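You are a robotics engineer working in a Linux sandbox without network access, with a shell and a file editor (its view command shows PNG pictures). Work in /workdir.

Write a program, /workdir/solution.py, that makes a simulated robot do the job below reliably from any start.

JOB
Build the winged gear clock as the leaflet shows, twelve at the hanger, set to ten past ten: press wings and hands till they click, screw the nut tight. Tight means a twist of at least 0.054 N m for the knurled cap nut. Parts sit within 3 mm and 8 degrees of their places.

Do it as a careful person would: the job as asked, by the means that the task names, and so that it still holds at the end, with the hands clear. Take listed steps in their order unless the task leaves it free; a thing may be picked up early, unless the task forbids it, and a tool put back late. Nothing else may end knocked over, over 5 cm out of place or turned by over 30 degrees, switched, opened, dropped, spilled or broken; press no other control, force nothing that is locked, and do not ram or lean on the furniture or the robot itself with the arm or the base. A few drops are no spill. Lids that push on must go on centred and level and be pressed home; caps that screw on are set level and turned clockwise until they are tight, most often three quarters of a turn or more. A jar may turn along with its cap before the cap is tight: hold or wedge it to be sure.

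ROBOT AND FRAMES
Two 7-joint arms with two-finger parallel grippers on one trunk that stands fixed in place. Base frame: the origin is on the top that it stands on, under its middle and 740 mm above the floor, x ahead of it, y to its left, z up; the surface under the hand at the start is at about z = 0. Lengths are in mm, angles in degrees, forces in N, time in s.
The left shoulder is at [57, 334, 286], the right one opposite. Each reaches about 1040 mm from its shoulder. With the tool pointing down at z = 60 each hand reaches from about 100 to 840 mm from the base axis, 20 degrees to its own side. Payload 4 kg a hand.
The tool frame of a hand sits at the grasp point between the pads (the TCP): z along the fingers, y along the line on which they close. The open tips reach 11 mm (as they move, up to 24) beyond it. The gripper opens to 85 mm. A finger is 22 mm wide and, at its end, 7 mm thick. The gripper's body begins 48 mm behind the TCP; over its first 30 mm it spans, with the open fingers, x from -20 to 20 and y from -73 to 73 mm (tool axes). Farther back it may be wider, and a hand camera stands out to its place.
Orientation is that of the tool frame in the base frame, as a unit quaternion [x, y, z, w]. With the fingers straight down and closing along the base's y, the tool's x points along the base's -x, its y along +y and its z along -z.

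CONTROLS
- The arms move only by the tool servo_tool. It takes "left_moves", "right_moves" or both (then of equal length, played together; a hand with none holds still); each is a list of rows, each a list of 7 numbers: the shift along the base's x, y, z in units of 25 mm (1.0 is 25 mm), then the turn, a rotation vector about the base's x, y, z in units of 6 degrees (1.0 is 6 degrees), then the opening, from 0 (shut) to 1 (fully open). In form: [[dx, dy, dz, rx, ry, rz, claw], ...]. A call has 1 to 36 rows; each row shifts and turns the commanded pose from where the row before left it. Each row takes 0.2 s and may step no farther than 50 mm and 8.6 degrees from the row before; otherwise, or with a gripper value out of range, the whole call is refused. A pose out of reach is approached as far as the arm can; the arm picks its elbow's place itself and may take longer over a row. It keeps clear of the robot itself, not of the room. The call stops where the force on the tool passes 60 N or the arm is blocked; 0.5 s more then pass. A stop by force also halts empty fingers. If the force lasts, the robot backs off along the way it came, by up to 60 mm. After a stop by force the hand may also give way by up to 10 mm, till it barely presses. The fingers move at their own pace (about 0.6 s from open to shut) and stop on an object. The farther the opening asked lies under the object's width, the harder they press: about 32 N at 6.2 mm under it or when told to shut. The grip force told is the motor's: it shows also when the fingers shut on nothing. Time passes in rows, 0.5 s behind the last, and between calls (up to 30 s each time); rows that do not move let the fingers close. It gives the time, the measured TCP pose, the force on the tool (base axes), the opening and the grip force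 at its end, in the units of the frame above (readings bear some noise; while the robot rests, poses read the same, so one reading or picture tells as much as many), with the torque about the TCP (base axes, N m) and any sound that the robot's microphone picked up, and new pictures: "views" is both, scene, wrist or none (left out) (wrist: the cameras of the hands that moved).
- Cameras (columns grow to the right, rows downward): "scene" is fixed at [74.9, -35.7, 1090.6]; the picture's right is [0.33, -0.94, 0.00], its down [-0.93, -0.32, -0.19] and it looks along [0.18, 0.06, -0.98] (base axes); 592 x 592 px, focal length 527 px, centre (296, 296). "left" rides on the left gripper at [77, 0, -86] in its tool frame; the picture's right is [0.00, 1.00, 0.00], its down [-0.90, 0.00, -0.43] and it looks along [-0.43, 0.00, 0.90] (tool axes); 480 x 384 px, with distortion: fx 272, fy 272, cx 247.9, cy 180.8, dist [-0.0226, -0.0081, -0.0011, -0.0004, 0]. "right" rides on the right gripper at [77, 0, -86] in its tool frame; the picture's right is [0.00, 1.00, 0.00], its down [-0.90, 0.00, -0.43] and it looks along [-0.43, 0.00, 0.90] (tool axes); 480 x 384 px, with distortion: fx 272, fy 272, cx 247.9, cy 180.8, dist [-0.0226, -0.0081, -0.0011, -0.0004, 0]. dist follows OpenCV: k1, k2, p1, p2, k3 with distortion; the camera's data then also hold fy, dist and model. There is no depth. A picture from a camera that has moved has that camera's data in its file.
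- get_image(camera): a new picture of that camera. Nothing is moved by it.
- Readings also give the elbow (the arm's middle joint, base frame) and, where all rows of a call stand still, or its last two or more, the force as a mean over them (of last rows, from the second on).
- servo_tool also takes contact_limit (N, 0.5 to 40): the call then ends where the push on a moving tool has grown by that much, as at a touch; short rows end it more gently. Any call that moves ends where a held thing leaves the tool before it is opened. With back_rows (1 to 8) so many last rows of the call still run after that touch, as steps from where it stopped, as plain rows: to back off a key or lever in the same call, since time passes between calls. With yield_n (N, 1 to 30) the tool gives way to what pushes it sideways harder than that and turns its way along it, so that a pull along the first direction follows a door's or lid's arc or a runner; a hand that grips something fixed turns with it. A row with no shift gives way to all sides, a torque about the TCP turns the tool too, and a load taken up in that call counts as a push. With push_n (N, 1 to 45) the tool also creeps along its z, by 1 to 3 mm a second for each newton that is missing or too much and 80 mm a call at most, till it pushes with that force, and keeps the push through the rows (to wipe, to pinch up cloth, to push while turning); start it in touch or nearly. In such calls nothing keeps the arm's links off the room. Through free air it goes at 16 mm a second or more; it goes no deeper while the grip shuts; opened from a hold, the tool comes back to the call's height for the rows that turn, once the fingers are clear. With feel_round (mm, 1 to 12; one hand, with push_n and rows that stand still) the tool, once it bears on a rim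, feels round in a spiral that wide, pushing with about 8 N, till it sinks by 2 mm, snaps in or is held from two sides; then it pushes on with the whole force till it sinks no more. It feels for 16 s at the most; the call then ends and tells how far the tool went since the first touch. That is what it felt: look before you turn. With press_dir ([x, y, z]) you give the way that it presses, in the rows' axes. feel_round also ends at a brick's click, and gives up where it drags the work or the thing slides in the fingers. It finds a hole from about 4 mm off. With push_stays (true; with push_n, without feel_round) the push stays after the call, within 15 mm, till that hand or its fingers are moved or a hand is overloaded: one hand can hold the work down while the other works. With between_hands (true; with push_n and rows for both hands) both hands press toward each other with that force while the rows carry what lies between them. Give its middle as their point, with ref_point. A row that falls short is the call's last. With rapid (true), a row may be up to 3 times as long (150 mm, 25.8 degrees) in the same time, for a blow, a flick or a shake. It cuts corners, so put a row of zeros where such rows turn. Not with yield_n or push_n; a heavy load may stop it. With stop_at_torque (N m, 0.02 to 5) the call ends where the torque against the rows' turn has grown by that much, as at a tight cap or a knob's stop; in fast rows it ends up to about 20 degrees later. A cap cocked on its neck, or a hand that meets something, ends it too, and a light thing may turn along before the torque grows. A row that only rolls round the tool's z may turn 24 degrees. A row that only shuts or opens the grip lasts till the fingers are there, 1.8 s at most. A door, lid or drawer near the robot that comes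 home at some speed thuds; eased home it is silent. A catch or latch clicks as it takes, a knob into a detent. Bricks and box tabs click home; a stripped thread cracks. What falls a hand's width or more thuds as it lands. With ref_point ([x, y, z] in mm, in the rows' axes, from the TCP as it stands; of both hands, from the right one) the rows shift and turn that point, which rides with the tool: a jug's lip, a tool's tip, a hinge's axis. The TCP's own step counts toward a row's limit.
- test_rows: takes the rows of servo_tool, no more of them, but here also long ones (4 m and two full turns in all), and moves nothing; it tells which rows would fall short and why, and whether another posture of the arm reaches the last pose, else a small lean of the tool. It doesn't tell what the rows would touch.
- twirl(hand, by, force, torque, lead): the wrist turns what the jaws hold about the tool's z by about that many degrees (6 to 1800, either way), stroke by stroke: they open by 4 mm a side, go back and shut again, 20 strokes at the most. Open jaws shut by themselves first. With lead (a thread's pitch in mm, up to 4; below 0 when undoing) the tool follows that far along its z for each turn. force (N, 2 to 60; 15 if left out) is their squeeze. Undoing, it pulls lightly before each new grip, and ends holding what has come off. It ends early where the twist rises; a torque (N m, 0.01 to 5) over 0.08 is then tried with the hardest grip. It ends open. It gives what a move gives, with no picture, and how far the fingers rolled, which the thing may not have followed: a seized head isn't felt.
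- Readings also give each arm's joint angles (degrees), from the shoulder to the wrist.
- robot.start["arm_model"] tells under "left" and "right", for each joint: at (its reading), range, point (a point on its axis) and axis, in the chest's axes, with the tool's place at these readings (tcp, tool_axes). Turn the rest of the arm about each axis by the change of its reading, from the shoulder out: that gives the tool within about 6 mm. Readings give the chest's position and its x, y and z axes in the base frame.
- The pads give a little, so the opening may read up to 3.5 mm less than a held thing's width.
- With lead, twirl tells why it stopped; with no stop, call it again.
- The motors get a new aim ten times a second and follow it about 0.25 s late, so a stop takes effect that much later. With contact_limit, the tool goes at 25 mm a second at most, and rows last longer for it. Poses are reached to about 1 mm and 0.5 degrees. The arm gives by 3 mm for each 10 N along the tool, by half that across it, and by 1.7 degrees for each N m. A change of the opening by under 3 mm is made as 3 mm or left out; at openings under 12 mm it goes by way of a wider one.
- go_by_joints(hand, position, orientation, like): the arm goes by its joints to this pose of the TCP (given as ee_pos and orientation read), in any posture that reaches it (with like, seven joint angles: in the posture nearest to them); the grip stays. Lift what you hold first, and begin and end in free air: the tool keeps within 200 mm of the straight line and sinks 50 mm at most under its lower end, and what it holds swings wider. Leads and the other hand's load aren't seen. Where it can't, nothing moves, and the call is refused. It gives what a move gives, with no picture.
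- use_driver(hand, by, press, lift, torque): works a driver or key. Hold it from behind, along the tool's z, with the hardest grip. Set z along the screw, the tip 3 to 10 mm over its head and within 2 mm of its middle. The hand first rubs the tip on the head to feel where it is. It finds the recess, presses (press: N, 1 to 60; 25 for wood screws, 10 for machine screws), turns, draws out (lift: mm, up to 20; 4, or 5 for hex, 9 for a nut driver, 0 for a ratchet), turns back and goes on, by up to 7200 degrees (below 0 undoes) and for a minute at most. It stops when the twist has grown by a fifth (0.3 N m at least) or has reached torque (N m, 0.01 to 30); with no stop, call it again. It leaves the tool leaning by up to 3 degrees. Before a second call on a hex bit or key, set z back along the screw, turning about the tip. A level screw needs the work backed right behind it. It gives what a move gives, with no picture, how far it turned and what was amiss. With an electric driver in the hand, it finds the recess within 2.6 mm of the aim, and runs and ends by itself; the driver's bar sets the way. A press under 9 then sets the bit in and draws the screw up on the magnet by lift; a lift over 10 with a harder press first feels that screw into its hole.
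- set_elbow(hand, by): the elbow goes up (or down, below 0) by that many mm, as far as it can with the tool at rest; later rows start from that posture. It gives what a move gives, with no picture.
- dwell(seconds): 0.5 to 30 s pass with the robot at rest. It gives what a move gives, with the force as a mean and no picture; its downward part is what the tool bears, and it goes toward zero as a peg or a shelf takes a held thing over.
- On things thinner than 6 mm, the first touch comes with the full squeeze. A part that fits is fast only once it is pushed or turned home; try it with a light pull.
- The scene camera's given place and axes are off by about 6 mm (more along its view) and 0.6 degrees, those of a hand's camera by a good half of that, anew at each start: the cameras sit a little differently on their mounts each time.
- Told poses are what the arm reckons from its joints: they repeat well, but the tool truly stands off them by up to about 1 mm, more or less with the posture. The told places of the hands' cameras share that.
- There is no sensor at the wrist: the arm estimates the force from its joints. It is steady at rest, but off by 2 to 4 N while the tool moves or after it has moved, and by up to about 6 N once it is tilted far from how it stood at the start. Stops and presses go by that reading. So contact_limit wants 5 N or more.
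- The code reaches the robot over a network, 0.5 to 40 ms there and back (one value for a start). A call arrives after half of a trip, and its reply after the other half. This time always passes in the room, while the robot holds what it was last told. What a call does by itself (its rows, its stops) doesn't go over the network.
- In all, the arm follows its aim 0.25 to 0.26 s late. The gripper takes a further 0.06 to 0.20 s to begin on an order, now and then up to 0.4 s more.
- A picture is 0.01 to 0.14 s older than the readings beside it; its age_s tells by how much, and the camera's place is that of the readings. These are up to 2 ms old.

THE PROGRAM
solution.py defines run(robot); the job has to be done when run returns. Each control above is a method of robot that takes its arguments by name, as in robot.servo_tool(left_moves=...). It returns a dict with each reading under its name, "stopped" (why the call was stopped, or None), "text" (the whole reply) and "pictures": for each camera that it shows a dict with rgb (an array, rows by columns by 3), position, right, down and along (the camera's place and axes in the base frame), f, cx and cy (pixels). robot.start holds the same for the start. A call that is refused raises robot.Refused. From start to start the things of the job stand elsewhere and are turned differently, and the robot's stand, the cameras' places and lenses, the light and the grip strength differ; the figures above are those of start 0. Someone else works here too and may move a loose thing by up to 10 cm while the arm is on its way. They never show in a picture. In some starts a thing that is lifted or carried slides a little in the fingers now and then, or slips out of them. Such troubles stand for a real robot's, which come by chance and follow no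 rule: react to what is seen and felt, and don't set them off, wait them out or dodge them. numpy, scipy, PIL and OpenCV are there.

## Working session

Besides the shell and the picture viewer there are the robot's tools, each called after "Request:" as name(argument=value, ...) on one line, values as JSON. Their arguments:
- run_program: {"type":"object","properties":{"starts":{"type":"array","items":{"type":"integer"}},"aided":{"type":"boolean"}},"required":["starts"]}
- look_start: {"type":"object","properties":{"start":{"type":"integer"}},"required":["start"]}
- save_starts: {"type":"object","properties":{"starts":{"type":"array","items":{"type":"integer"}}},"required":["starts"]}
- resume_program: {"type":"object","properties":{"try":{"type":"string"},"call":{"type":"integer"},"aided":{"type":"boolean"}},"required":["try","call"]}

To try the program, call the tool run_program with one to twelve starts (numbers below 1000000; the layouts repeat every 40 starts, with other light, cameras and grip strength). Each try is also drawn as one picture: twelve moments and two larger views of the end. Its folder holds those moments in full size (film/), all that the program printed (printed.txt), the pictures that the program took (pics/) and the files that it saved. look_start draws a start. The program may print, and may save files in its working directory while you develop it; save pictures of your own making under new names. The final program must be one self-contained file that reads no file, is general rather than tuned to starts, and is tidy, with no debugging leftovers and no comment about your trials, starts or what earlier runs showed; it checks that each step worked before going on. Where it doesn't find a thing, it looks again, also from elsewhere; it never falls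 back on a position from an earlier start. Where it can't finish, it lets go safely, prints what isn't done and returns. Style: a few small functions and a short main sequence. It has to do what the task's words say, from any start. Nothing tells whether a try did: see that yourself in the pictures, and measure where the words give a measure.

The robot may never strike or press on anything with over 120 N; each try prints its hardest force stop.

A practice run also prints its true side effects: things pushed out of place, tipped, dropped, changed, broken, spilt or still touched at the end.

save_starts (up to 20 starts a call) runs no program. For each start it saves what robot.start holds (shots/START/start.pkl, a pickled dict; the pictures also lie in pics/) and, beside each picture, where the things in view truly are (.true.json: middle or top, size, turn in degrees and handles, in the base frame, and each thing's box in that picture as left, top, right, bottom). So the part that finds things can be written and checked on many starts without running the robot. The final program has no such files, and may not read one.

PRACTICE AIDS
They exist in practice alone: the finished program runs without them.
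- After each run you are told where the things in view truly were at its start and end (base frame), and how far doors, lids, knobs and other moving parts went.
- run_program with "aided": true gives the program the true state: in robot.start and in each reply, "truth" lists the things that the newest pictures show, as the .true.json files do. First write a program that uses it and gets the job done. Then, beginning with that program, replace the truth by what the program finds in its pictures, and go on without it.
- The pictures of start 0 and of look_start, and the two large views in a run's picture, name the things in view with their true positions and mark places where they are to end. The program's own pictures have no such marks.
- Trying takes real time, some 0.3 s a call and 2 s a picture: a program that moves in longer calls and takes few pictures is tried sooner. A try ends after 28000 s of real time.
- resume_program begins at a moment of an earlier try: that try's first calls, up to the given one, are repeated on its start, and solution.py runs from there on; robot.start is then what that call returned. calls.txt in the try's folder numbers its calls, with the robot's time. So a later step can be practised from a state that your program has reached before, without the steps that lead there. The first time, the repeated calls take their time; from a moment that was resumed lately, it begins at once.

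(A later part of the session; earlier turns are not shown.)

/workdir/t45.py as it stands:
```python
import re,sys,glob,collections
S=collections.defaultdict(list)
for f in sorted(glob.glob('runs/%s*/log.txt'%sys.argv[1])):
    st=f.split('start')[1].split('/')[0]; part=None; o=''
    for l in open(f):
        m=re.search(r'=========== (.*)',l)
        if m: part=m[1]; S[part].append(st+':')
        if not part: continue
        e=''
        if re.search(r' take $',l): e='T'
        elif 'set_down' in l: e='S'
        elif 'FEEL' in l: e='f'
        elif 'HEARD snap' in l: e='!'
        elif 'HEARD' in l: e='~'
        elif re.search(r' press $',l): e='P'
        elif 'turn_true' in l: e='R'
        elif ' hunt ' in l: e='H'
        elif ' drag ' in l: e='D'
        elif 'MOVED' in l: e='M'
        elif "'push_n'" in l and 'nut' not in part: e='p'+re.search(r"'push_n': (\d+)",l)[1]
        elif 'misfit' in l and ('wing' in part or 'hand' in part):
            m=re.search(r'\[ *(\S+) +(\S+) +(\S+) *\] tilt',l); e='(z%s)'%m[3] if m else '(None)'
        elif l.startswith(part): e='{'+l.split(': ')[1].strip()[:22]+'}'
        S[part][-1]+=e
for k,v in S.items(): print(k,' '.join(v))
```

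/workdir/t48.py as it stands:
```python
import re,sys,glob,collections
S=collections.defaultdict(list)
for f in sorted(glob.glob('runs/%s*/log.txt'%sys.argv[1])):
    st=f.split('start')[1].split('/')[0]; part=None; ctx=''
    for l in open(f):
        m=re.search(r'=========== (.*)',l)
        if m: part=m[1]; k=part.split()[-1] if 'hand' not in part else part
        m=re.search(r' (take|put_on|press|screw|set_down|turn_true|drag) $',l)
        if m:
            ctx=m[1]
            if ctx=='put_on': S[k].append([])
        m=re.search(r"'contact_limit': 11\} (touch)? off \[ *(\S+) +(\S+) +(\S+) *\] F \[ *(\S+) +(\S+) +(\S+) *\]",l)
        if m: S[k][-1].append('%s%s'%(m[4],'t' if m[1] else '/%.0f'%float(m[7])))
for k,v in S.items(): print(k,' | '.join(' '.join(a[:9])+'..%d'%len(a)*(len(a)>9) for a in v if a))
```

Request:
run_program(starts=[40,42,43,45,54,62,71,72,73,74,77,79], aided=true)

```text
start 40: the program ran to its end; ended at 1737 s after 840 calls; force stops 0; side effects: none; picture: runs/019_start40/film.png
truly, at the start (base frame, mm): clock plaque middle [245.0, 97.0, 32.0], turned 28.0 degrees; numeral ring middle [218.0, 439.0, 13.0], turned -86.0 degrees; large brass gear middle [332.0, -297.0, 14.0], turned 14.0 degrees; copper gear middle [230.0, -189.0, 14.0], turned 2.0 degrees; steel gear middle [362.0, -214.0, 14.0], turned -90.0 degrees; verdigris gear middle [240.0, -293.0, 14.0], turned -90.0 degrees; small black gear middle [219.0, -244.0, 14.0], turned -147.0 degrees; hour hand middle [286.0, -118.0, 8.0], turned 40.0 degrees; minute hand middle [497.0, -181.0, 5.0], turned -99.0 degrees; left wing middle [394.0, 494.0, 12.0], turned -87.0 degrees; right wing middle [422.0, 335.0, 14.0], turned 23.0 degrees; knurled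 cap nut middle [400.0, -301.0, 15.0], turned -171.0 degrees; gear board middle [340.0, -235.0, 4.0], turned -90.0 degrees; clock leaflet middle [614.0, 109.0, 133.0], turned -88.0 degrees; ring board middle [294.0, 370.0, 4.0], turned -83.0 degrees; floral paper pad middle [630.0, -325.0, 6.0], turned -88.0 degrees
truly, at the end (base frame, mm): clock plaque middle [245.0, 96.0, 32.0], turned 27.0 degrees; numeral ring middle [248.0, 88.0, 23.0], turned 26.0 degrees; large brass gear middle [217.0, 90.0, 28.0], turned 86.0 degrees; copper gear middle [267.0, 117.0, 28.0], turned 27.0 degrees; steel gear middle [265.0, 56.0, 28.0], turned -64.0 degrees; verdigris gear middle [229.0, 119.0, 32.0], turned -63.0 degrees; small black gear middle [285.0, 73.0, 32.0], turned -92.0 degrees; hour hand middle [230.0, 91.0, 43.0], turned 82.0 degrees; minute hand middle [265.0, 113.0, 51.0], turned -34.0 degrees; left wing middle [129.0, 52.0, 24.0], turned 27.0 degrees; right wing middle [348.0, 165.0, 24.0], turned 28.0 degrees; knurled cap nut middle [249.0, 88.0, 62.0], turned -105.0 degrees
right wing: the arm stopped on its way
The clock is built.
drift 29.9 pictures 164 real 2219 cpu 241

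start 42: the program ran to its end; ended at 1393 s after 660 calls; force stops 0; side effects: none; picture: runs/019_start42/film.png
truly, at the start (base frame, mm): clock plaque middle [230.0, -142.0, 32.0], turned 78.0 degrees; numeral ring middle [152.0, 124.0, 13.0], turned 68.0 degrees; large brass gear middle [279.0, -537.0, 14.0], turned 48.0 degrees; copper gear middle [201.0, -407.0, 14.0], turned -94.0 degrees; steel gear middle [316.0, -452.0, 14.0], turned 180.0 degrees; small black gear middle [197.0, -465.0, 14.0], turned -94.0 degrees; hour hand middle [255.0, -377.0, 12.0], turned -100.0 degrees; minute hand middle [358.0, -374.0, 12.0], turned 14.0 degrees; left wing middle [374.0, 233.0, 12.0], turned -69.0 degrees; right wing middle [384.0, 60.0, 14.0], turned -94.0 degrees; knurled cap nut middle [417.0, -580.0, 15.0], turned 173.0 degrees; floral paper pad middle [580.0, -575.0, 6.0], turned -88.0 degrees; gear board middle [296.0, -472.0, 4.0], turned -94.0 degrees; clock leaflet middle [570.0, -201.0, 133.0], turned -88.0 degrees; ring board middle [299.0, 119.0, 4.0], turned -94.0 degrees
truly, at the end (base frame, mm): clock plaque middle [226.0, -142.0, 32.0], turned 78.0 degrees; numeral ring middle [234.0, -143.0, 23.0], turned 78.0 degrees; large brass gear middle [213.0, -168.0, 28.0], turned -162.0 degrees; copper gear middle [224.0, -111.0, 28.0], turned -67.0 degrees; steel gear middle [269.0, -151.0, 28.0], turned 167.0 degrees; verdigris gear middle [198.0, -139.0, 32.0], turned -11.0 degrees; small black gear middle [269.0, -125.0, 32.0], turned -11.0 degrees; hour hand middle [220.0, -156.0, 43.0], turned 131.0 degrees; minute hand middle [226.0, -116.0, 51.0], turned 16.0 degrees; left wing middle [186.0, -260.0, 24.0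], turned 78.0 degrees; right wing middle [238.0, -19.0, 24.0], turned 78.0 degrees; knurled cap nut middle [234.0, -144.0, 62.0], turned -124.0 degrees; gear board middle [296.0, -472.0, 4.0], turned -94.0 degrees
The clock is built.
drift 30.3 pictures 128 real 1943 cpu 200

start 43: the program ran to its end; ended at 1489 s after 720 calls; force stops 0; side effects: none; picture: runs/019_start43/film.png
truly, at the start (base frame, mm): clock plaque middle [286.0, -235.0, 32.0], turned -99.0 degrees; numeral ring middle [210.0, 25.0, 13.0], turned 41.0 degrees; large brass gear middle [392.0, -625.0, 14.0], turned 151.0 degrees; copper gear middle [220.0, -453.0, 14.0], turned -132.0 degrees; steel gear middle [354.0, -519.0, 14.0], turned 31.0 degrees; verdigris gear middle [237.0, -639.0, 14.0], turned -179.0 degrees; small black gear middle [233.0, -542.0, 14.0], turned -178.0 degrees; hour hand middle [299.0, -512.0, 12.0], turned -179.0 degrees; minute hand middle [485.0, -454.0, 11.0], turned 151.0 degrees; left wing middle [461.0, 93.0, 14.0], turned 51.0 degrees; right wing middle [474.0, -20.0, 14.0], turned 94.0 degrees; knurled cap nut middle [457.0, -609.0, 15.0], turned 160.0 degrees; gear board middle [342.0, -548.0, 4.0], turned -89.0 degrees; clock leaflet middle [628.0, -259.0, 133.0], turned -91.0 degrees; ring board middle [355.0, 29.0, 4.0], turned -97.0 degrees; floral paper pad middle [630.0, -625.0, 6.0], turned -88.0 degrees
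truly, at the end (base frame, mm): clock plaque middle [284.0, -232.0, 32.0], turned -102.0 degrees; numeral ring middle [276.0, -231.0, 23.0], turned -101.0 degrees; large brass gear middle [298.0, -207.0, 28.0], turned -102.0 degrees; copper gear middle [286.0, -262.0, 28.0], turned -102.0 degrees; steel gear middle [241.0, -223.0, 28.0], turned 78.0 degrees; verdigris gear middle [312.0, -235.0, 32.0], turned -103.0 degrees; small black gear middle [240.0, -249.0, 32.0], turned -71.0 degrees; hour hand middle [290.0, -218.0, 43.0], turned -48.0 degrees; minute hand middle [286.0, -258.0, 51.0], turned -161.0 degrees; left wing middle [325.0, -115.0, 24.0], turned -104.0 degrees; right wing middle [272.0, -355.0, 24.0], turned -101.0 degrees; knurled cap nut middle [276.0, -230.0, 62.0], turned -165.0 degrees; gear board middle [342.0, -548.0, 4.0], turned -89.0 degrees
The clock is built.
drift 45.0 pictures 133 real 2059 cpu 201

start 45: the program ran to its end; ended at 1417 s after 685 calls; force stops 0; side effects: none; picture: runs/019_start45/film.png
truly, at the start (base frame, mm): clock plaque middle [293.0, -238.0, 32.0], turned 56.0 degrees; numeral ring middle [186.0, 52.0, 13.0], turned 29.0 degrees; large brass gear middle [274.0, -574.0, 14.0], turned 86.0 degrees; copper gear middle [209.0, -460.0, 14.0], turned -95.0 degrees; steel gear middle [352.0, -530.0, 14.0], turned -25.0 degrees; verdigris gear middle [198.0, -576.0, 14.0], turned -95.0 degrees; small black gear middle [203.0, -518.0, 14.0], turned -95.0 degrees; hour hand middle [264.0, -487.0, 12.0], turned 175.0 degrees; minute hand middle [430.0, -457.0, 12.0], turned -141.0 degrees; left wing middle [378.0, 178.0, 14.0], turned 0.0 degrees; right wing middle [407.0, 42.0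, 15.0], turned 93.0 degrees; knurled cap nut middle [354.0, -644.0, 9.0], turned -7.0 degrees; gear board middle [303.0, -527.0, 4.0], turned -95.0 degrees; ring board middle [270.0, 90.0, 4.0], turned -91.0 degrees; floral paper pad middle [630.0, -625.0, 6.0], turned -88.0 degrees; clock leaflet middle [601.0, -209.0, 133.0], turned -95.0 degrees
truly, at the end (base frame, mm): clock plaque middle [294.0, -237.0, 32.0], turned 57.0 degrees; numeral ring middle [300.0, -242.0, 23.0], turned 57.0 degrees; large brass gear middle [272.0, -257.0, 28.0], turned 116.0 degrees; copper gear middle [303.0, -208.0, 28.0], turned -16.0 degrees; steel gear middle [331.0, -262.0, 28.0], turned -35.0 degrees; verdigris gear middle [269.0, -225.0, 32.0], turned -33.0 degrees; small black gear middle [340.0, -238.0, 32.0], turned -4.0 degrees; hour hand middle [283.0, -249.0, 43.0], turned 111.0 degrees; minute hand middle [304.0, -213.0, 51.0], turned -6.0 degrees; left wing middle [214.0, -333.0, 24.0], turned 56.0 degrees; right wing middle [350.0, -127.0, 24.0], turned 57.0 degrees; knurled cap nut middle [301.0, -242.0, 62.0], turned 21.0 degrees; gear board middle [303.0, -527.0, 4.0], turned -95.0 degrees
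The clock is built.
drift 26.5 pictures 135 real 2008 cpu 196

start 54: the program ran to its end; ended at 1460 s after 707 calls; force stops 0; side effects: none; picture: runs/019_start54/film.png
truly, at the start (base frame, mm): clock plaque middle [298.0, 100.0, 32.0], turned 80.0 degrees; numeral ring middle [196.0, 433.0, 13.0], turned 2.0 degrees; large brass gear middle [297.0, -297.0, 14.0], turned 92.0 degrees; copper gear middle [225.0, -163.0, 14.0], turned 15.0 degrees; steel gear middle [313.0, -212.0, 14.0], turned 159.0 degrees; verdigris gear middle [236.0, -332.0, 14.0], turned 144.0 degrees; small black gear middle [206.0, -230.0, 14.0], turned -95.0 degrees; hour hand middle [267.0, -199.0, 12.0], turned 175.0 degrees; minute hand middle [360.0, -117.0, 8.0], turned 25.0 degrees; left wing middle [435.0, 472.0, 12.0], turned -49.0 degrees; right wing middle [429.0, 330.0, 14.0], turned 139.0 degrees; knurled cap nut middle [400.0, -268.0, 15.0], turned -147.0 degrees; ledger paper pad middle [630.0, 560.0, 6.0], turned -93.0 degrees; clock leaflet middle [609.0, 72.0, 133.0], turned -86.0 degrees; gear board middle [306.0, -239.0, 4.0], turned -95.0 degrees; ring board middle [326.0, 378.0, 4.0], turned -100.0 degrees
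truly, at the end (base frame, mm): clock plaque middle [298.0, 101.0, 32.0], turned 80.0 degrees; numeral ring middle [306.0, 98.0, 23.0], turned 81.0 degrees; large brass gear middle [286.0, 75.0, 28.0], turned 81.0 degrees; copper gear middle [294.0, 131.0, 28.0], turned 8.0 degrees; steel gear middle [341.0, 93.0, 28.0], turned -109.0 degrees; verdigris gear middle [270.0, 102.0, 32.0], turned 179.0 degrees; small black gear middle [340.0, 119.0, 32.0], turned 170.0 degrees; hour hand middle [293.0, 86.0, 43.0], turned 136.0 degrees; minute hand middle [295.0, 126.0, 51.0], turned 22.0 degrees; left wing middle [264.0, -19.0, 24.0], turned 81.0 degrees; right wing middle [304.0, 224.0, 24.0], turned 82.0 degrees; knurled cap nut middle [306.0, 99.0, 62.0], turned -170.0 degrees
black gear: it is not in the fingers
black gear: it lay elsewhere
The clock is built.
drift 35.1 pictures 143 real 1999 cpu 212

start 62: the program ran to its end; ended at 1728 s after 838 calls; force stops 0; side effects: none; picture: runs/019_start62/film.png
truly, at the start (base frame, mm): clock plaque middle [325.0, -274.0, 32.0], turned -173.0 degrees; numeral ring middle [191.0, 72.0, 13.0], turned -55.0 degrees; large brass gear middle [344.0, -599.0, 14.0], turned -96.0 degrees; copper gear middle [216.0, -461.0, 14.0], turned -72.0 degrees; steel gear middle [359.0, -528.0, 14.0], turned 5.0 degrees; verdigris gear middle [248.0, -578.0, 14.0], turned 101.0 degrees; small black gear middle [230.0, -532.0, 14.0], turned -96.0 degrees; hour hand middle [322.0, -431.0, 7.0], turned -6.0 degrees; minute hand middle [481.0, -505.0, 12.0], turned -44.0 degrees; left wing middle [457.0, 133.0, 11.0], turned 7.0 degrees; right wing middle [390.0, 35.0, 14.0], turned 162.0 degrees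; knurled cap nut middle [454.0, -571.0, 15.0], turned 112.0 degrees; ring board middle [301.0, 65.0, 4.0], turned -82.0 degrees; gear board middle [329.0, -542.0, 4.0], turned -96.0 degrees; clock leaflet middle [611.0, -216.0, 133.0], turned -86.0 degrees; floral paper pad middle [630.0, -625.0, 6.0], turned -88.0 degrees
truly, at the end (base frame, mm): clock plaque middle [324.0, -273.0, 32.0], turned -172.0 degrees; numeral ring middle [322.0, -266.0, 23.0], turned -172.0 degrees; large brass gear middle [352.0, -277.0, 28.0], turned -53.0 degrees; copper gear middle [296.0, -286.0, 28.0], turned -29.0 degrees; steel gear middle [318.0, -230.0, 28.0], turned 96.0 degrees; verdigris gear middle [330.0, -300.0, 32.0], turned -172.0 degrees; small black gear middle [293.0, -238.0, 32.0], turned -53.0 degrees; hour hand middle [339.0, -274.0, 43.0], turned -118.0 degrees; minute hand middle [300.0, -283.0, 51.0], turned 128.0 degrees; left wing middle [448.0, -272.0, 24.0], turned -174.0 degrees; right wing middle [204.0, -304.0, 24.0], turned -172.0 degrees; knurled cap nut middle [323.0, -265.0, 62.0], turned 141.0 degrees; gear board middle [329.0, -542.0, 4.0], turned -96.0 degrees
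The clock is built.
drift 31.1 pictures 173 real 2318 cpu 282

start 71: the program ran to its end; ended at 1388 s after 672 calls; force stops 0; side effects: none; picture: runs/019_start71/film.png
truly, at the start (base frame, mm): clock plaque middle [350.0, -244.0, 32.0], turned -74.0 degrees; numeral ring middle [196.0, 85.0, 13.0], turned -61.0 degrees; large brass gear middle [301.0, -593.0, 14.0], turned 73.0 degrees; copper gear middle [192.0, -433.0, 14.0], turned -104.0 degrees; steel gear middle [352.0, -499.0, 14.0], turned 0.0 degrees; verdigris gear middle [227.0, -582.0, 14.0], turned 68.0 degrees; small black gear middle [209.0, -527.0, 14.0], turned -89.0 degrees; hour hand middle [249.0, -450.0, 12.0], turned 19.0 degrees; minute hand middle [494.0, -452.0, 4.0], turned -164.0 degrees; left wing middle [475.0, 155.0, 14.0], turned 103.0 degrees; right wing middle [402.0, 49.0, 14.0], turned 16.0 degrees; knurled cap nut middle [378.0, -649.0, 7.0], turned 157.0 degrees; ring board middle [339.0, 86.0, 4.0], turned -90.0 degrees; gear board middle [309.0, -524.0, 4.0], turned -89.0 degrees; clock leaflet middle [625.0, -240.0, 133.0], turned -90.0 degrees; floral paper pad middle [630.0, -625.0, 6.0], turned -88.0 degrees
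truly, at the end (base frame, mm): clock plaque middle [350.0, -244.0, 32.0], turned -74.0 degrees; numeral ring middle [343.0, -246.0, 23.0], turned -74.0 degrees; large brass gear middle [350.0, -215.0, 28.0], turned 166.0 degrees; copper gear middle [366.0, -270.0, 28.0], turned -75.0 degrees; steel gear middle [308.0, -256.0, 28.0], turned 15.0 degrees; verdigris gear middle [376.0, -234.0, 32.0], turned 106.0 degrees; small black gear middle [320.0, -279.0, 32.0], turned -137.0 degrees; hour hand middle [348.0, -229.0, 43.0], turned -19.0 degrees; minute hand middle [364.0, -266.0, 51.0], turned -133.0 degrees; left wing middle [331.0, -121.0, 24.0], turned -74.0 degrees; right wing middle [397.0, -359.0, 24.0], turned -75.0 degrees; knurled cap nut middle [342.0, -246.0, 62.0], turned -93.0 degrees; gear board middle [309.0, -524.0, 4.0], turned -89.0 degrees
The clock is built.
drift 37.5 pictures 134 real 1974 cpu 199

start 72: the program ran to its end; ended at 1380 s after 664 calls; force stops 0; side effects: none; picture: runs/019_start72/film.png
truly, at the start (base frame, mm): clock plaque middle [267.0, 89.0, 32.0], turned 158.0 degrees; numeral ring middle [223.0, 331.0, 13.0], turned 17.0 degrees; large brass gear middle [290.0, -289.0, 14.0], turned 9.0 degrees; copper gear middle [192.0, -133.0, 14.0], turned -55.0 degrees; steel gear middle [355.0, -230.0, 14.0], turned 16.0 degrees; verdigris gear middle [205.0, -282.0, 14.0], turned -94.0 degrees; small black gear middle [197.0, -192.0, 14.0], turned -155.0 degrees; hour hand middle [269.0, -191.0, 12.0], turned 176.0 degrees; minute hand middle [414.0, -153.0, 12.0], turned -113.0 degrees; left wing middle [397.0, 488.0, 12.0], turned -84.0 degrees; right wing middle [487.0, 327.0, 11.0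], turned -93.0 degrees; knurled cap nut middle [434.0, -337.0, 15.0], turned 60.0 degrees; ring board middle [332.0, 374.0, 4.0], turned -88.0 degrees; clock leaflet middle [610.0, 58.0, 133.0], turned -88.0 degrees; gear board middle [309.0, -230.0, 4.0], turned -94.0 degrees; ledger paper pad middle [630.0, 560.0, 6.0], turned -93.0 degrees
truly, at the end (base frame, mm): clock plaque middle [267.0, 89.0, 32.0], turned 156.0 degrees; numeral ring middle [270.0, 97.0, 23.0], turned 156.0 degrees; large brass gear middle [290.0, 70.0, 28.0], turned 36.0 degrees; copper gear middle [237.0, 93.0, 28.0], turned 13.0 degrees; steel gear middle [285.0, 129.0, 28.0], turned 66.0 degrees; verdigris gear middle [259.0, 62.0, 32.0], turned -113.0 degrees; small black gear middle [260.0, 134.0, 32.0], turned -172.0 degrees; hour hand middle [280.0, 80.0, 43.0], turned -151.0 degrees; minute hand middle [242.0, 93.0, 51.0], turned 97.0 degrees; left wing middle [374.0, 26.0, 24.0], turned 156.0 degrees; right wing middle [149.0, 125.0, 24.0], turned 158.0 degrees; knurled cap nut middle [271.0, 96.0, 62.0], turned 146.0 degrees
The clock is built.
drift 22.4 pictures 128 real 1921 cpu 191

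start 73: the program ran to its end; ended at 2003 s after 1006 calls; force stops 0; side effects: none; picture: runs/019_start73/film.png
truly, at the start (base frame, mm): clock plaque middle [255.0, 165.0, 32.0], turned 22.0 degrees; numeral ring middle [280.0, 516.0, 13.0], turned -13.0 degrees; large brass gear middle [331.0, -246.0, 14.0], turned -98.0 degrees; copper gear middle [242.0, -79.0, 14.0], turned -112.0 degrees; steel gear middle [339.0, -184.0, 14.0], turned -98.0 degrees; verdigris gear middle [211.0, -233.0, 14.0], turned -98.0 degrees; small black gear middle [266.0, -218.0, 14.0], turned -159.0 degrees; hour hand middle [321.0, -106.0, 12.0], turned 51.0 degrees; minute hand middle [421.0, -115.0, 12.0], turned -135.0 degrees; left wing middle [451.0, 503.0, 14.0], turned -115.0 degrees; right wing middle [415.0, 392.0, 14.0], turned -91.0 degrees; knurled cap nut middle [433.0, -281.0, 15.0], turned 25.0 degrees; ring board middle [328.0, 446.0, 4.0], turned -91.0 degrees; clock leaflet middle [616.0, 117.0, 133.0], turned -90.0 degrees; gear board middle [318.0, -189.0, 4.0], turned -98.0 degrees; ledger paper pad middle [630.0, 610.0, 6.0], turned -93.0 degrees
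truly, at the end (base frame, mm): clock plaque middle [261.0, 166.0, 32.0], turned 18.0 degrees; numeral ring middle [263.0, 159.0, 23.0], turned 17.0 degrees; large brass gear middle [233.0, 165.0, 28.0], turned -42.0 degrees; copper gear middle [287.0, 183.0, 28.0], turned 162.0 degrees; steel gear middle [276.0, 124.0, 28.0], turned -79.0 degrees; verdigris gear middle [250.0, 191.0, 32.0], turned -67.0 degrees; small black gear middle [298.0, 137.0, 32.0], turned -74.0 degrees; hour hand middle [246.0, 163.0, 43.0], turned 75.0 degrees; minute hand middle [284.0, 179.0, 51.0], turned -44.0 degrees; left wing middle [140.0, 141.0, 24.0], turned 17.0 degrees; right wing middle [374.0, 218.0, 24.0], turned 18.0 degrees; knurled cap nut middle [264.0, 158.0, 62.0], turned -166.0 degrees
minute hand: the arm stopped on its way
cap nut: it is not on its seat
cap nut: there was no way to take it
cap nut: there was no way to take it
cap nut: there was no way to take it
cap nut: there was no way to take it
cap nut: it did not go onto its pin
The clock is built.
drift 28.3 pictures 181 real 2603 cpu 237

start 74: the program ran to its end; ended at 1369 s after 669 calls; force stops 0; side effects: none; picture: runs/019_start74/film.png
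truly, at the start (base frame, mm): clock plaque middle [268.0, 95.0, 32.0], turned 138.0 degrees; numeral ring middle [224.0, 385.0, 13.0], turned -32.0 degrees; large brass gear middle [380.0, -310.0, 14.0], turned -22.0 degrees; copper gear middle [232.0, -131.0, 12.0], turned -82.0 degrees; steel gear middle [356.0, -244.0, 14.0], turned -112.0 degrees; verdigris gear middle [264.0, -318.0, 14.0], turned 114.0 degrees; small black gear middle [226.0, -215.0, 14.0], turned -25.0 degrees; hour hand middle [304.0, -197.0, 12.0], turned -177.0 degrees; minute hand middle [409.0, -110.0, 9.0], turned -21.0 degrees; left wing middle [464.0, 478.0, 14.0], turned -116.0 degrees; right wing middle [445.0, 377.0, 14.0], turned -119.0 degrees; knurled cap nut middle [467.0, -320.0, 15.0], turned 146.0 degrees; clock leaflet middle [622.0, 45.0, 133.0], turned -90.0 degrees; ring board middle [354.0, 395.0, 4.0], turned -86.0 degrees; gear board middle [347.0, -232.0, 4.0], turned -87.0 degrees; floral paper pad middle [630.0, -325.0, 6.0], turned -88.0 degrees
truly, at the end (base frame, mm): clock plaque middle [269.0, 94.0, 32.0], turned 138.0 degrees; numeral ring middle [274.0, 101.0, 23.0], turned 138.0 degrees; large brass gear middle [284.0, 71.0, 28.0], turned 78.0 degrees; copper gear middle [241.0, 108.0, 28.0], turned -79.0 degrees; steel gear middle [299.0, 127.0, 28.0], turned -44.0 degrees; verdigris gear middle [252.0, 72.0, 32.0], turned 137.0 degrees; small black gear middle [276.0, 140.0, 32.0], turned -43.0 degrees; hour hand middle [279.0, 83.0, 43.0], turned -167.0 degrees; minute hand middle [246.0, 106.0, 51.0], turned 78.0 degrees; left wing middle [350.0, 1.0, 24.0], turned 137.0 degrees; right wing middle [168.0, 167.0, 24.0], turned 138.0 degrees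; knurled cap nut middle [274.0, 101.0, 62.0], turned -161.0 degrees
The clock is built.
drift 26.1 pictures 128 real 1911 cpu 199

start 77: the program ran to its end; ended at 1554 s after 735 calls; force stops 0; side effects: none; picture: runs/019_start77/film.png
truly, at the start (base frame, mm): clock plaque middle [274.0, 66.0, 32.0], turned 155.0 degrees; numeral ring middle [221.0, 406.0, 13.0], turned -16.0 degrees; large brass gear middle [343.0, -346.0, 11.0], turned -66.0 degrees; copper gear middle [248.0, -160.0, 14.0], turned -165.0 degrees; steel gear middle [365.0, -204.0, 14.0], turned 146.0 degrees; verdigris gear middle [260.0, -281.0, 14.0], turned -145.0 degrees; small black gear middle [240.0, -235.0, 14.0], turned -90.0 degrees; hour hand middle [342.0, -126.0, 7.0], turned -4.0 degrees; minute hand middle [422.0, -158.0, 12.0], turned -2.0 degrees; left wing middle [428.0, 402.0, 14.0], turned 166.0 degrees; right wing middle [407.0, 267.0, 14.0], turned -12.0 degrees; knurled cap nut middle [491.0, -305.0, 9.0], turned 101.0 degrees; gear board middle [340.0, -235.0, 4.0], turned -90.0 degrees; clock leaflet middle [623.0, 68.0, 133.0], turned -90.0 degrees; ring board middle [346.0, 346.0, 4.0], turned -101.0 degrees; floral paper pad middle [630.0, -325.0, 6.0], turned -88.0 degrees
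truly, at the end (base frame, mm): clock plaque middle [275.0, 66.0, 32.0], turned 155.0 degrees; numeral ring middle [278.0, 74.0, 23.0], turned 153.0 degrees; large brass gear middle [297.0, 48.0, 28.0], turned 95.0 degrees; copper gear middle [245.0, 71.0, 28.0], turned -61.0 degrees; steel gear middle [294.0, 106.0, 28.0], turned -116.0 degrees; verdigris gear middle [266.0, 40.0, 32.0], turned 155.0 degrees; left wing middle [381.0, 1.0, 24.0], turned 156.0 degrees; right wing middle [157.0, 107.0, 24.0], turned 154.0 degrees; knurled cap nut middle [278.0, 74.0, 62.0], turned -91.0 degrees
The clock is built.
drift 32.4 pictures 142 real 2026 cpu 204

start 79: the program ran to its end; ended at 1432 s after 694 calls; force stops 0; side effects: none; picture: runs/019_start79/film.png
truly, at the start (base frame, mm): clock plaque middle [257.0, 122.0, 32.0], turned -102.0 degrees; numeral ring middle [158.0, 519.0, 13.0], turned 86.0 degrees; large brass gear middle [260.0, -227.0, 14.0], turned 111.0 degrees; copper gear middle [176.0, -117.0, 14.0], turned -89.0 degrees; steel gear middle [279.0, -160.0, 14.0], turned -3.0 degrees; verdigris gear middle [199.0, -299.0, 6.0], turned 11.0 degrees; small black gear middle [183.0, -209.0, 14.0], turned -95.0 degrees; hour hand middle [231.0, -127.0, 12.0], turned 172.0 degrees; minute hand middle [376.0, -83.0, 12.0], turned 46.0 degrees; left wing middle [424.0, 397.0, 14.0], turned -85.0 degrees; right wing middle [313.0, 384.0, 14.0], turned 152.0 degrees; knurled cap nut middle [444.0, -297.0, 7.0], turned 29.0 degrees; clock leaflet middle [574.0, 127.0, 133.0], turned -92.0 degrees; ring board middle [294.0, 467.0, 4.0], turned -99.0 degrees; ledger paper pad middle [580.0, 610.0, 6.0], turned -93.0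 degrees; gear board middle [277.0, -173.0, 4.0], turned -89.0 degrees
truly, at the end (base frame, mm): clock plaque middle [257.0, 122.0, 32.0], turned -102.0 degrees; numeral ring middle [249.0, 124.0, 23.0], turned -102.0 degrees; large brass gear middle [270.0, 147.0, 28.0], turned 138.0 degrees; copper gear middle [259.0, 92.0, 28.0], turned -174.0 degrees; steel gear middle [214.0, 131.0, 28.0], turned 167.0 degrees; verdigris gear middle [284.0, 119.0, 32.0], turned -12.0 degrees; small black gear middle [213.0, 105.0, 32.0], turned -102.0 degrees; hour hand middle [262.0, 136.0, 43.0], turned -48.0 degrees; minute hand middle [257.0, 96.0, 51.0], turned -164.0 degrees; left wing middle [297.0, 239.0, 24.0], turned -104.0 degrees; right wing middle [244.0, -2.0, 24.0], turned -102.0 degrees; knurled cap nut middle [249.0, 124.0, 62.0], turned 85.0 degrees
steel gear: the arm stopped on its way
The clock is built.
drift 32.7 pictures 137 real 1970 cpu 213
```

```bash
cd /workdir; python t45.py 019 | grep "wing\|hand\|nut"; python t48.py 019 | tail -5; sed -n '/=========== cap nut/,$p' runs/019_start73/log.txt | grep -v "see_plaque #[0-9]* 0.[2-9][0-9] [^M]*$\|limit': 8}  off\|recognise" | cut -c1-165 | head -120
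```

```text
left wing 40:T(z1.4)P!p20(z-0.3) 42:T(z1.7)P!p20(z0.2) 43:T(z2.8)Pp20!p32(z0.1) 45:T(z3.6)Pp20!p32(z0.7) 54:T(z1.9)R(z3.6)P!p20(z0.2) 62:T(z1.)Pp20!p32(z-1.9) 71:T(z1.1)R(z1.6)R(z2.3)Pp20!p32(z-1.5) 72:T(z1.8)P!p20(z-0.2) 73:T(z0.6)P!p20(z-1.1) 74:T(z1.6)P!p20(z-1.4) 77:T(z1.)P!p20(z-1.3) 79:T(z2.6)P!p20(z-0.6)
right wing 40:T{the arm stopped on its}HT(z1.4)Pp20!p32(z1.) 42:T(z2.5)Pp20!p32(z0.) 43:T(z1.5)P!p20(z-0.4) 45:T(z1.6)P!p20(z1.2) 54:T(z1.2)P!p20(z-0.5) 62:T(z1.9)P!p20(z0.4) 71:T(z-0.1)Pp20!p32(z-0.8) 72:T(z1.7)Pp20!p32(z0.4) 73:T(z1.8)P!p20(z-0.4) 74:T(z0.1)Pp20!p32(z-0.5) 77:T(z1.2)Pp20!p32(z-0.8) 79:T(z0.8)Pp20!p32(z0.2)
hour hand 40:T(z2.8)P!(z0.8) 42:T(z1.1)P!p20(z0.3) 43:T(z1.8)P!p20(z0.7) 45:T(z1.6)P!p20(z0.9) 54:T(z2.8)P!p20(z0.5) 62:TST(z2.5)P!p20(z0.6) 71:T(z1.5)P!p20(z0.3) 72:T(z1.5)P!(z-0.1) 73:T(z1.9)P!p20(z1.1) 74:T(z1.1)P!p20(z-0.2) 77:TST(z1.5)P!(z0.) 79:T(z1.7)P!p20(z0.1)
minute hand 40:HTST(z3.1)P!(z1.5) 42:T(z2.9)P!(z-0.9) 43:TST(z1.8)P!(z1.4) 45:T(z2.5)P!(z-1.) 54:T(z2.8)P!(z1.6) 62:T(z2.6)P!(z1.4) 71:T(z1.9)P!(z-0.7) 72:T(z3.2)P!(z1.) 73:T{the arm stopped on its}HTST(z2.4)P!(z0.4) 74:T(z1.8)P!(z-1.1) 77:T(z2.4)P!(z1.3) 79:T(z1.7)P!(z-0.3)
cap nut 40:T 42:T 43:T 45:TST 54:T 62:T 71:T 72:T 73:T{it is not on its seat}TD{there was no way to ta}TD{there was no way to ta}TD{there was no way to ta}TD{there was no way to ta}TST{it did not go onto its}ST 74:T 77:TST 79:T
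ring 4./8 | 1.9/4 | 1.2/1 | 2.5/3 | 0.9/2 | 1.6/1 | 2./10 | 2./6 | 0.9/-0 | 1.9/4 | 1.4/3 | 1.4/1
wing 6.6t 1.1/4 | 1.1/3 | 1.5/2 | 0./0 | -0.3/1 | 3.6t 3.6t 3.9t -0.6/4 | -0.8/1 | 1./1 | 1.3/4 | 0.4/1 | 2.9/6 2.8/7 2.5/7 2.6/4 2.7/4 2.6/4 2.6/7 2.7/4 2.4/6..10 | 0.8/2 | -0.1/4 | 0.3/2 | 4.2/9 4.4/8 0.5/-1 | 0.9/2 | 0.2/-2 | 4.7t 4.5t 4.5t 4.2/10 0.6/-1 | -0.8/-1 | 0.6/0 | 0.5/1 | 0.2/0 | 1.1/1 | 0.2/-0
hour hand -0.4/0 | -0.7/1 | 0.6/1 | 0.7/2 | 0./2 | -0.3/0 | 0.8/4 | 0.1/1 | 0.9/0 | -0./1 | -0.4/-1 | 1.2/0
minute hand -0./0 | 0.1/1 | 13.1t 13.1t 0.2/0 | -0.1/0 | 0.2/2 | 0.2/-1 | -0.5/2 | 0.6/1 | 0.1/2 | 0.4/1 | 0.3/1 | 0.4/1
nut 3.8/10 3.8/9 3.8/10 3.8/10 3.6/8 | 2.3/6 | 2.1/7 | 3.1/4 | 1.7/7 | 3.1/7 | 1.4/5 | 3.7/6 | 3.1/8 | 6.9t 7.5t 7.5t 4.3t 4.4/8 4.4/8 4.4/9 4.3/9 4.3/10..32 | 3.6/8 | 2./4 | 2.7/4 | 2.9/6
 680  1266  install =========== cap nut
 680  1266   take 
 680  1266    plan #131 right lean -0 hub [ 0.  0. 19.] seat
 689  1282    confirm #133 right 0.57 [ 432.2 -281.9   15.5] tilt 0 err [-0.8 -0.9  0.5] t0/0 y-0
 689  1282    plan #133 right lean -0 hub [ 0. -0. 19.] seat
 696  1292    move #134 shut 17.7
 697  1292   put_on 
 700  1298     fit_held #135 0.27 hub [-2.2 -0.3 17.2] turned [-0.2 -0.2  3.6] w 17.7 | on seat [-2.4 -1.8 20.4] -3.7 err [-1.3 -3.  -1.3] t0/0 y-0
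 703  1300     fit_held #136 0.26 hub [-2.1 -0.2 17.6] turned [-0.1  0.7  5.1] w 17.7 | on seat [-0.1  0.2  8.5] -1.7 err [-2.1 -2.4 -2.1] t1/0 y-0
 706  1305    move #136 {'contact_limit': 11}  off [-0.2  0.1  3.1] F [-1.3 -1.   7.5]
 715  1318    misfit #138 cap nut 0.08 None
cap nut: it is not on its seat
 717  1321   take 
 717  1321    plan #138 right lean -0 hub [ 0.  0. 17.] seat
 730  1345    confirm #142 right 0.35 [260.7 205.3  31.3] tilt 89 err [-0.3 -0.7  0.3] t89/86 y-0
 730  1345    plan #142 NONE
 730  1345    drag 
 733  1356     move #142 shut 0.0
 734  1357     move #142 {'contact_limit': 6} touch off [-0.8  0.6  4.3] F [-0.1 -2.7  1.2]
 735  1359     move #142 {'contact_limit': 15}  off [-0.5 -0.6 -0.7] F [-1.  -1.8  1.5]
cap nut: there was no way to take it
 738  1362   take 
 738  1362    plan #142 right lean -95 hub [ 0.  0. 23.] STAGE
 753  1386    confirm #146 right 0.37 [258.6 204.9  31.9] tilt 90 err [-0.4 -1.1  0.9] t90/90 y0
 753  1386    plan #146 NONE
 753  1386    drag 
 756  1392     move #146 shut 0.0
 757  1394     move #146 {'contact_limit': 6} touch off [0.4 1.  3.5] F [-0.2 -0.7  1.8]
 758  1396     move #146 {'contact_limit': 15}  off [-0.7  0.4 -0.2] F [-0.4 -1.5  0.4]
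cap nut: there was no way to take it
 761  1399   take 
 761  1399    plan #146 left lean -95 hub [ 0.  0. 23.] STAGE
 781  1438    confirm #150 left 0.41 [259.  206.5  31.4] tilt 90 err [-0.  -0.5  0.5] t90/90 y0
 781  1438    plan #150 NONE
 781  1438    drag 
 789  1460     move #150 shut 0.0
 790  1461     move #150 {'contact_limit': 6} touch off [0.5 0.5 3.9] F [-1.5 -0.5  1.7]
 791  1463     move #150 {'contact_limit': 15}  off [ 0.2 -0.5 -0.5] F [-1.2 -1.4  0.9]
cap nut: there was no way to take it
 794  1466   take 
 794  1466    plan #150 right lean 95 hub [-4. -0. 23.] STAGE
 809  1493    confirm #154 right 0.38 [258.6 205.7  32.1] tilt 90 err [-0.4 -1.3  1.2] t90/90 y0
 809  1493    plan #154 NONE
 809  1493    drag 
 812  1501     move #154 shut 0.0
 813  1503     move #154 {'contact_limit': 6} touch off [ 0.5 -0.1  3.3] F [-0.3 -1.8  2.3]
 814  1504     move #154 {'contact_limit': 15}  off [-0.5 -0.4 -0.5] F [ 0.7 -2.3  0.2]
cap nut: there was no way to take it
 817  1507   take 
 817  1507    plan #154 left lean -95 hub [ 0. -0. 23.] STAGE
 837  1548    confirm #158 left 0.44 [259.  207.   31.7] tilt 91 err [ 0.  -1.   0.7] t91/90 y-0
 837  1548    plan #158 right lean 95 hub [-11.  -0.  22.] STAGE
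 849  1574    move #159 shut 17.7
 850  1575   set_down 
 854  1585    move #159 {'contact_limit': 6} touch off [ 0.  -1.3  5.8] F [ 3.2 -1.7  1.7]
 858  1590   take 
 858  1590    plan #159 right lean -0 hub [ 0. -0. 22.] seat
 875  1630    confirm #163 right 0.55 [344.6 -14.2   7.7] tilt 0 err [-0.4 -0.2  0.7] t0/0 y-0
 875  1630    plan #163 right lean -0 hub [ 0.  0. 19.] seat
 882  1639    move #164 shut 17.7
 883  1640   put_on 
 886  1644     fit_held #165 0.24 hub [-0.2  0.  18.9] turned [-0.   0.1 -5.6] w 17.7 | on seat [ 1.1 -0.2 18.6] 5.9 err [-0.6 -0.   3.9] t0/0 y0
 889  1647     fit_held #166 0.35 hub [ 0.7 -0.2 19.6] turned [ 0.1  0.9 -3.8] w 17.7 | on seat [1.7 0.3 8.8] -1.6 err [-0.3  0.5  3.1] t1/0 y0
 892  1651    move #166 {'contact_limit': 11} touch off [0.8 0.4 6.9] F [-0.9 -2.   0.9]
 893  1653    move #166 {'contact_limit': 11} touch off [0.9 0.1 7.5] F [-0.3 -0.1  0.6]
 894  1655    move #166 {'contact_limit': 11} touch off [-1.1 -0.   7.5] F [-0.2 -1.4  1.3]
 895  1657    move #166 {'contact_limit': 11} touch off [ 1.2 -0.8  4.3] F [-0.5 -1.9  2.9]
 896  1658    move #166 {'contact_limit': 11}  off [0.8 0.2 4.4] F [ 2.1 -3.9  8.3]
 897  1660    move #166 {'contact_limit': 11}  off [0.2 1.2 4.4] F [ 1.7 -2.3  7.9]
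 898  1662    move #166 {'contact_limit': 11}  off [-1.1  1.2  4.4] F [-0.9 -2.   8.7]
 899  1663    move #166 {'contact_limit': 11}  off [-0.5  0.1  4.3] F [-0.6 -3.6  8.7]
 900  1665    move #166 {'contact_limit': 11}  off [-2.9  0.1  4.3] F [-3.9 -5.5  9.9]
 901  1666    move #166 {'contact_limit': 11}  off [-2.1 -1.5  4.3] F [-3.6 -9.1 10.9]
 902  1668    move #166 {'contact_limit': 11}  off [-0.4 -2.2  4.3] F [-1.8 -9.1 11. ]
 903  1670    move #166 {'contact_limit': 11}  off [ 1.3 -1.5  4.3] F [ 1.  -7.8 10. ]
 904  1671    move #166 {'contact_limit': 11}  off [2.  0.2 4.3] F [ 2.7 -3.7  8.5]
 905  1673    move #166 {'contact_limit': 11}  off [1.1 1.6 4.3] F [ 2.  -0.6  7.6]
 906  1674    move #166 {'contact_limit': 11}  off [-1.   1.6  4.3] F [-1.2 -1.8  8.3]
 907  1676    move #166 {'contact_limit': 11}  off [-2.5  0.5  4.3] F [-3.  -3.   9.3]
 910  1678     fit_held #167 0.24 hub [ 0.3 -0.3 19.2] turned [-0.  -0.9 -2.7] w 18.0 | on seat [-0.6  0.8 19. ] 2.5 err [-0.7  0.2  3.4] t1/1 y0
 913  1680     fit_held #168 0.30 hub [ 0.6 -0.2 19.5] turned [ 0.1  1.4 -4.1] w 18.0 | on seat [-0.1  0.8  9.5] 1.4 err [0.2 0.1 2.8] t2/2 y0
 916  1684    move #168 {'contact_limit': 11}  off [-0.3  0.9  4.3] F [-0.4 -1.8  8.9]
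 917  1686    move #168 {'contact_limit': 11}  off [-1.5  0.9  4.3] F [-2.5 -1.1  9. ]
 918  1688    move #168 {'contact_limit': 11}  off [-0.9 -0.2  4.2] F [-1.9 -2.6  8.9]
 919  1689    move #168 {'contact_limit': 11}  off [ 0.3 -0.2  4.2] F [ 0.7 -3.   8.9]
 920  1691    move #168 {'contact_limit': 11}  off [0.6 0.3 4.1] F [ 1.3 -3.2  8.3]
 921  1692    move #168 {'contact_limit': 11}  off [-0.1  1.5  4.1] F [ 1.  -1.7  8.1]
 922  1694    move #168 {'contact_limit': 11}  off [-1.7  1.   4.3] F [-1.7 -0.7  7.7]
 923  1696    move #168 {'contact_limit': 11}  off [-0.9 -0.2  4.3] F [-2.6 -3.9  8.5]
 924  1697    move #168 {'contact_limit': 11}  off [-3.4 -0.1  4.3] F [-4.7 -3.9  8.9]
 925  1699    move #168 {'contact_limit': 11} touch off [-2.7 -1.7  4.2] F [-2.8 -3.   2.4]
 926  1701    move #168 {'contact_limit': 11}  off [1.1 1.4 4.5] F [-4.2 -6.2  8.1]
 927  1702    move #168 {'contact_limit': 11}  off [2.7 2.2 4.5] F [ 0.2 -5.5  6.2]
 928  1704    move #168 {'contact_limit': 11}  off [2.8 2.4 4.3] F [ 0.8 -2.7  6.1]
 929  1705    move #168 {'contact_limit': 11}  off [1.5 2.9 4.3] F [-1.5 -0.7  6.6]
 930  1707    move #168 {'contact_limit': 11}  off [-0.1  3.5  4.3] F [-3.6 -0.4  7. ]
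 931  1709    move #168 {'contact_limit': 11}  off [0.3 1.4 4.2] F [-4.4 -3.9  7.8]
cap nut: it did not go onto its pin
 931  1709   set_down 
 933  1712    move #168 LAG [ 2.2  2.  -0.8] ["right joints allow a turn about the tool's z of: [230.0, -240.0]"]
 935  1715    move #168 {'contact_limit': 6} touch off [0.2 0.4 9. ] F [-1.1 -1.2  1.9]
 939  1719   take 
 939  1719    plan #168 right lean -0 hub [-0.  0. 20.] seat
 955  1744    confirm #172 right 0.53 [340.  -12.8   7.8] tilt 0 err [-1.  -0.8  0.8] t0/0 y0
 955  1744    plan #172 right lean -0 hub [ 0. -0. 19.] seat
 962  1759    move #173 shut 18.0
 963  1760   put_on 
 966  1763     fit_held #174 0.30 hub [ 0.  -0.3 19.4] turned [ 0.1 -0.2 -3.5] w 18.0 | on seat [-0.6  0.6 19.1] 3.5 err [-1.  -1.   1.4] t0/0 y0
 969  1766     fit_held #175 0.26 hub [-0.  -0.4 19. ] turned [0.1 0.5 1.5] w 18.0 | on seat [ 0.4 -0.2 10.5] -4.9 err [-0.5 -1.2  1.7] t1/0 y0
 972  1770    move #175 {'contact_limit': 11}  off [-0.1  0.2  3.6] F [-1.7 -1.7  8. ]
 981  1784    misfit #177 cap nut 0.43 [-0.2  0.1  1. ] tilt 0.7 yaw 9.9 err [-0.7 -1.1  1.3] t1/0 y-0
 981  1784    screw 
 987  1793     move #178 shut 17.7
 988  1795     move #178 {'push_n': 8, 'press_dir': [0, 0, -1]}  off [-0.4  0.2  0.1] F [-0.1 -3.3  7.7]
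 989  1856     twirl None ['fingers rolled: 920.0', 'strokes: 6'] [263.5, 157.7, 87.0]
 990  1927     twirl None ['fingers rolled: 900.0', 'strokes: 6'] [263.6, 158.4, 85.2]
 991  1965     twirl the twist at the wrist rose to the torque asked for ['fingers rolled: 312.0', 'strokes: 4'] [263.6, 157.8, 84.2]
 992  1976     twirl the twist at the wrist rose to the torque asked for ['fingers rolled: 2.0', 'strokes: 2'] [263.8, 157.5, 83.8]
1000  1990    misfit #180 cap nut 0.45 [ 0.1  0.  -4.1] tilt 0.6 yaw 0.7 err [-0.5 -0.8  1.1] t1/0 y0
The clock is built.
```

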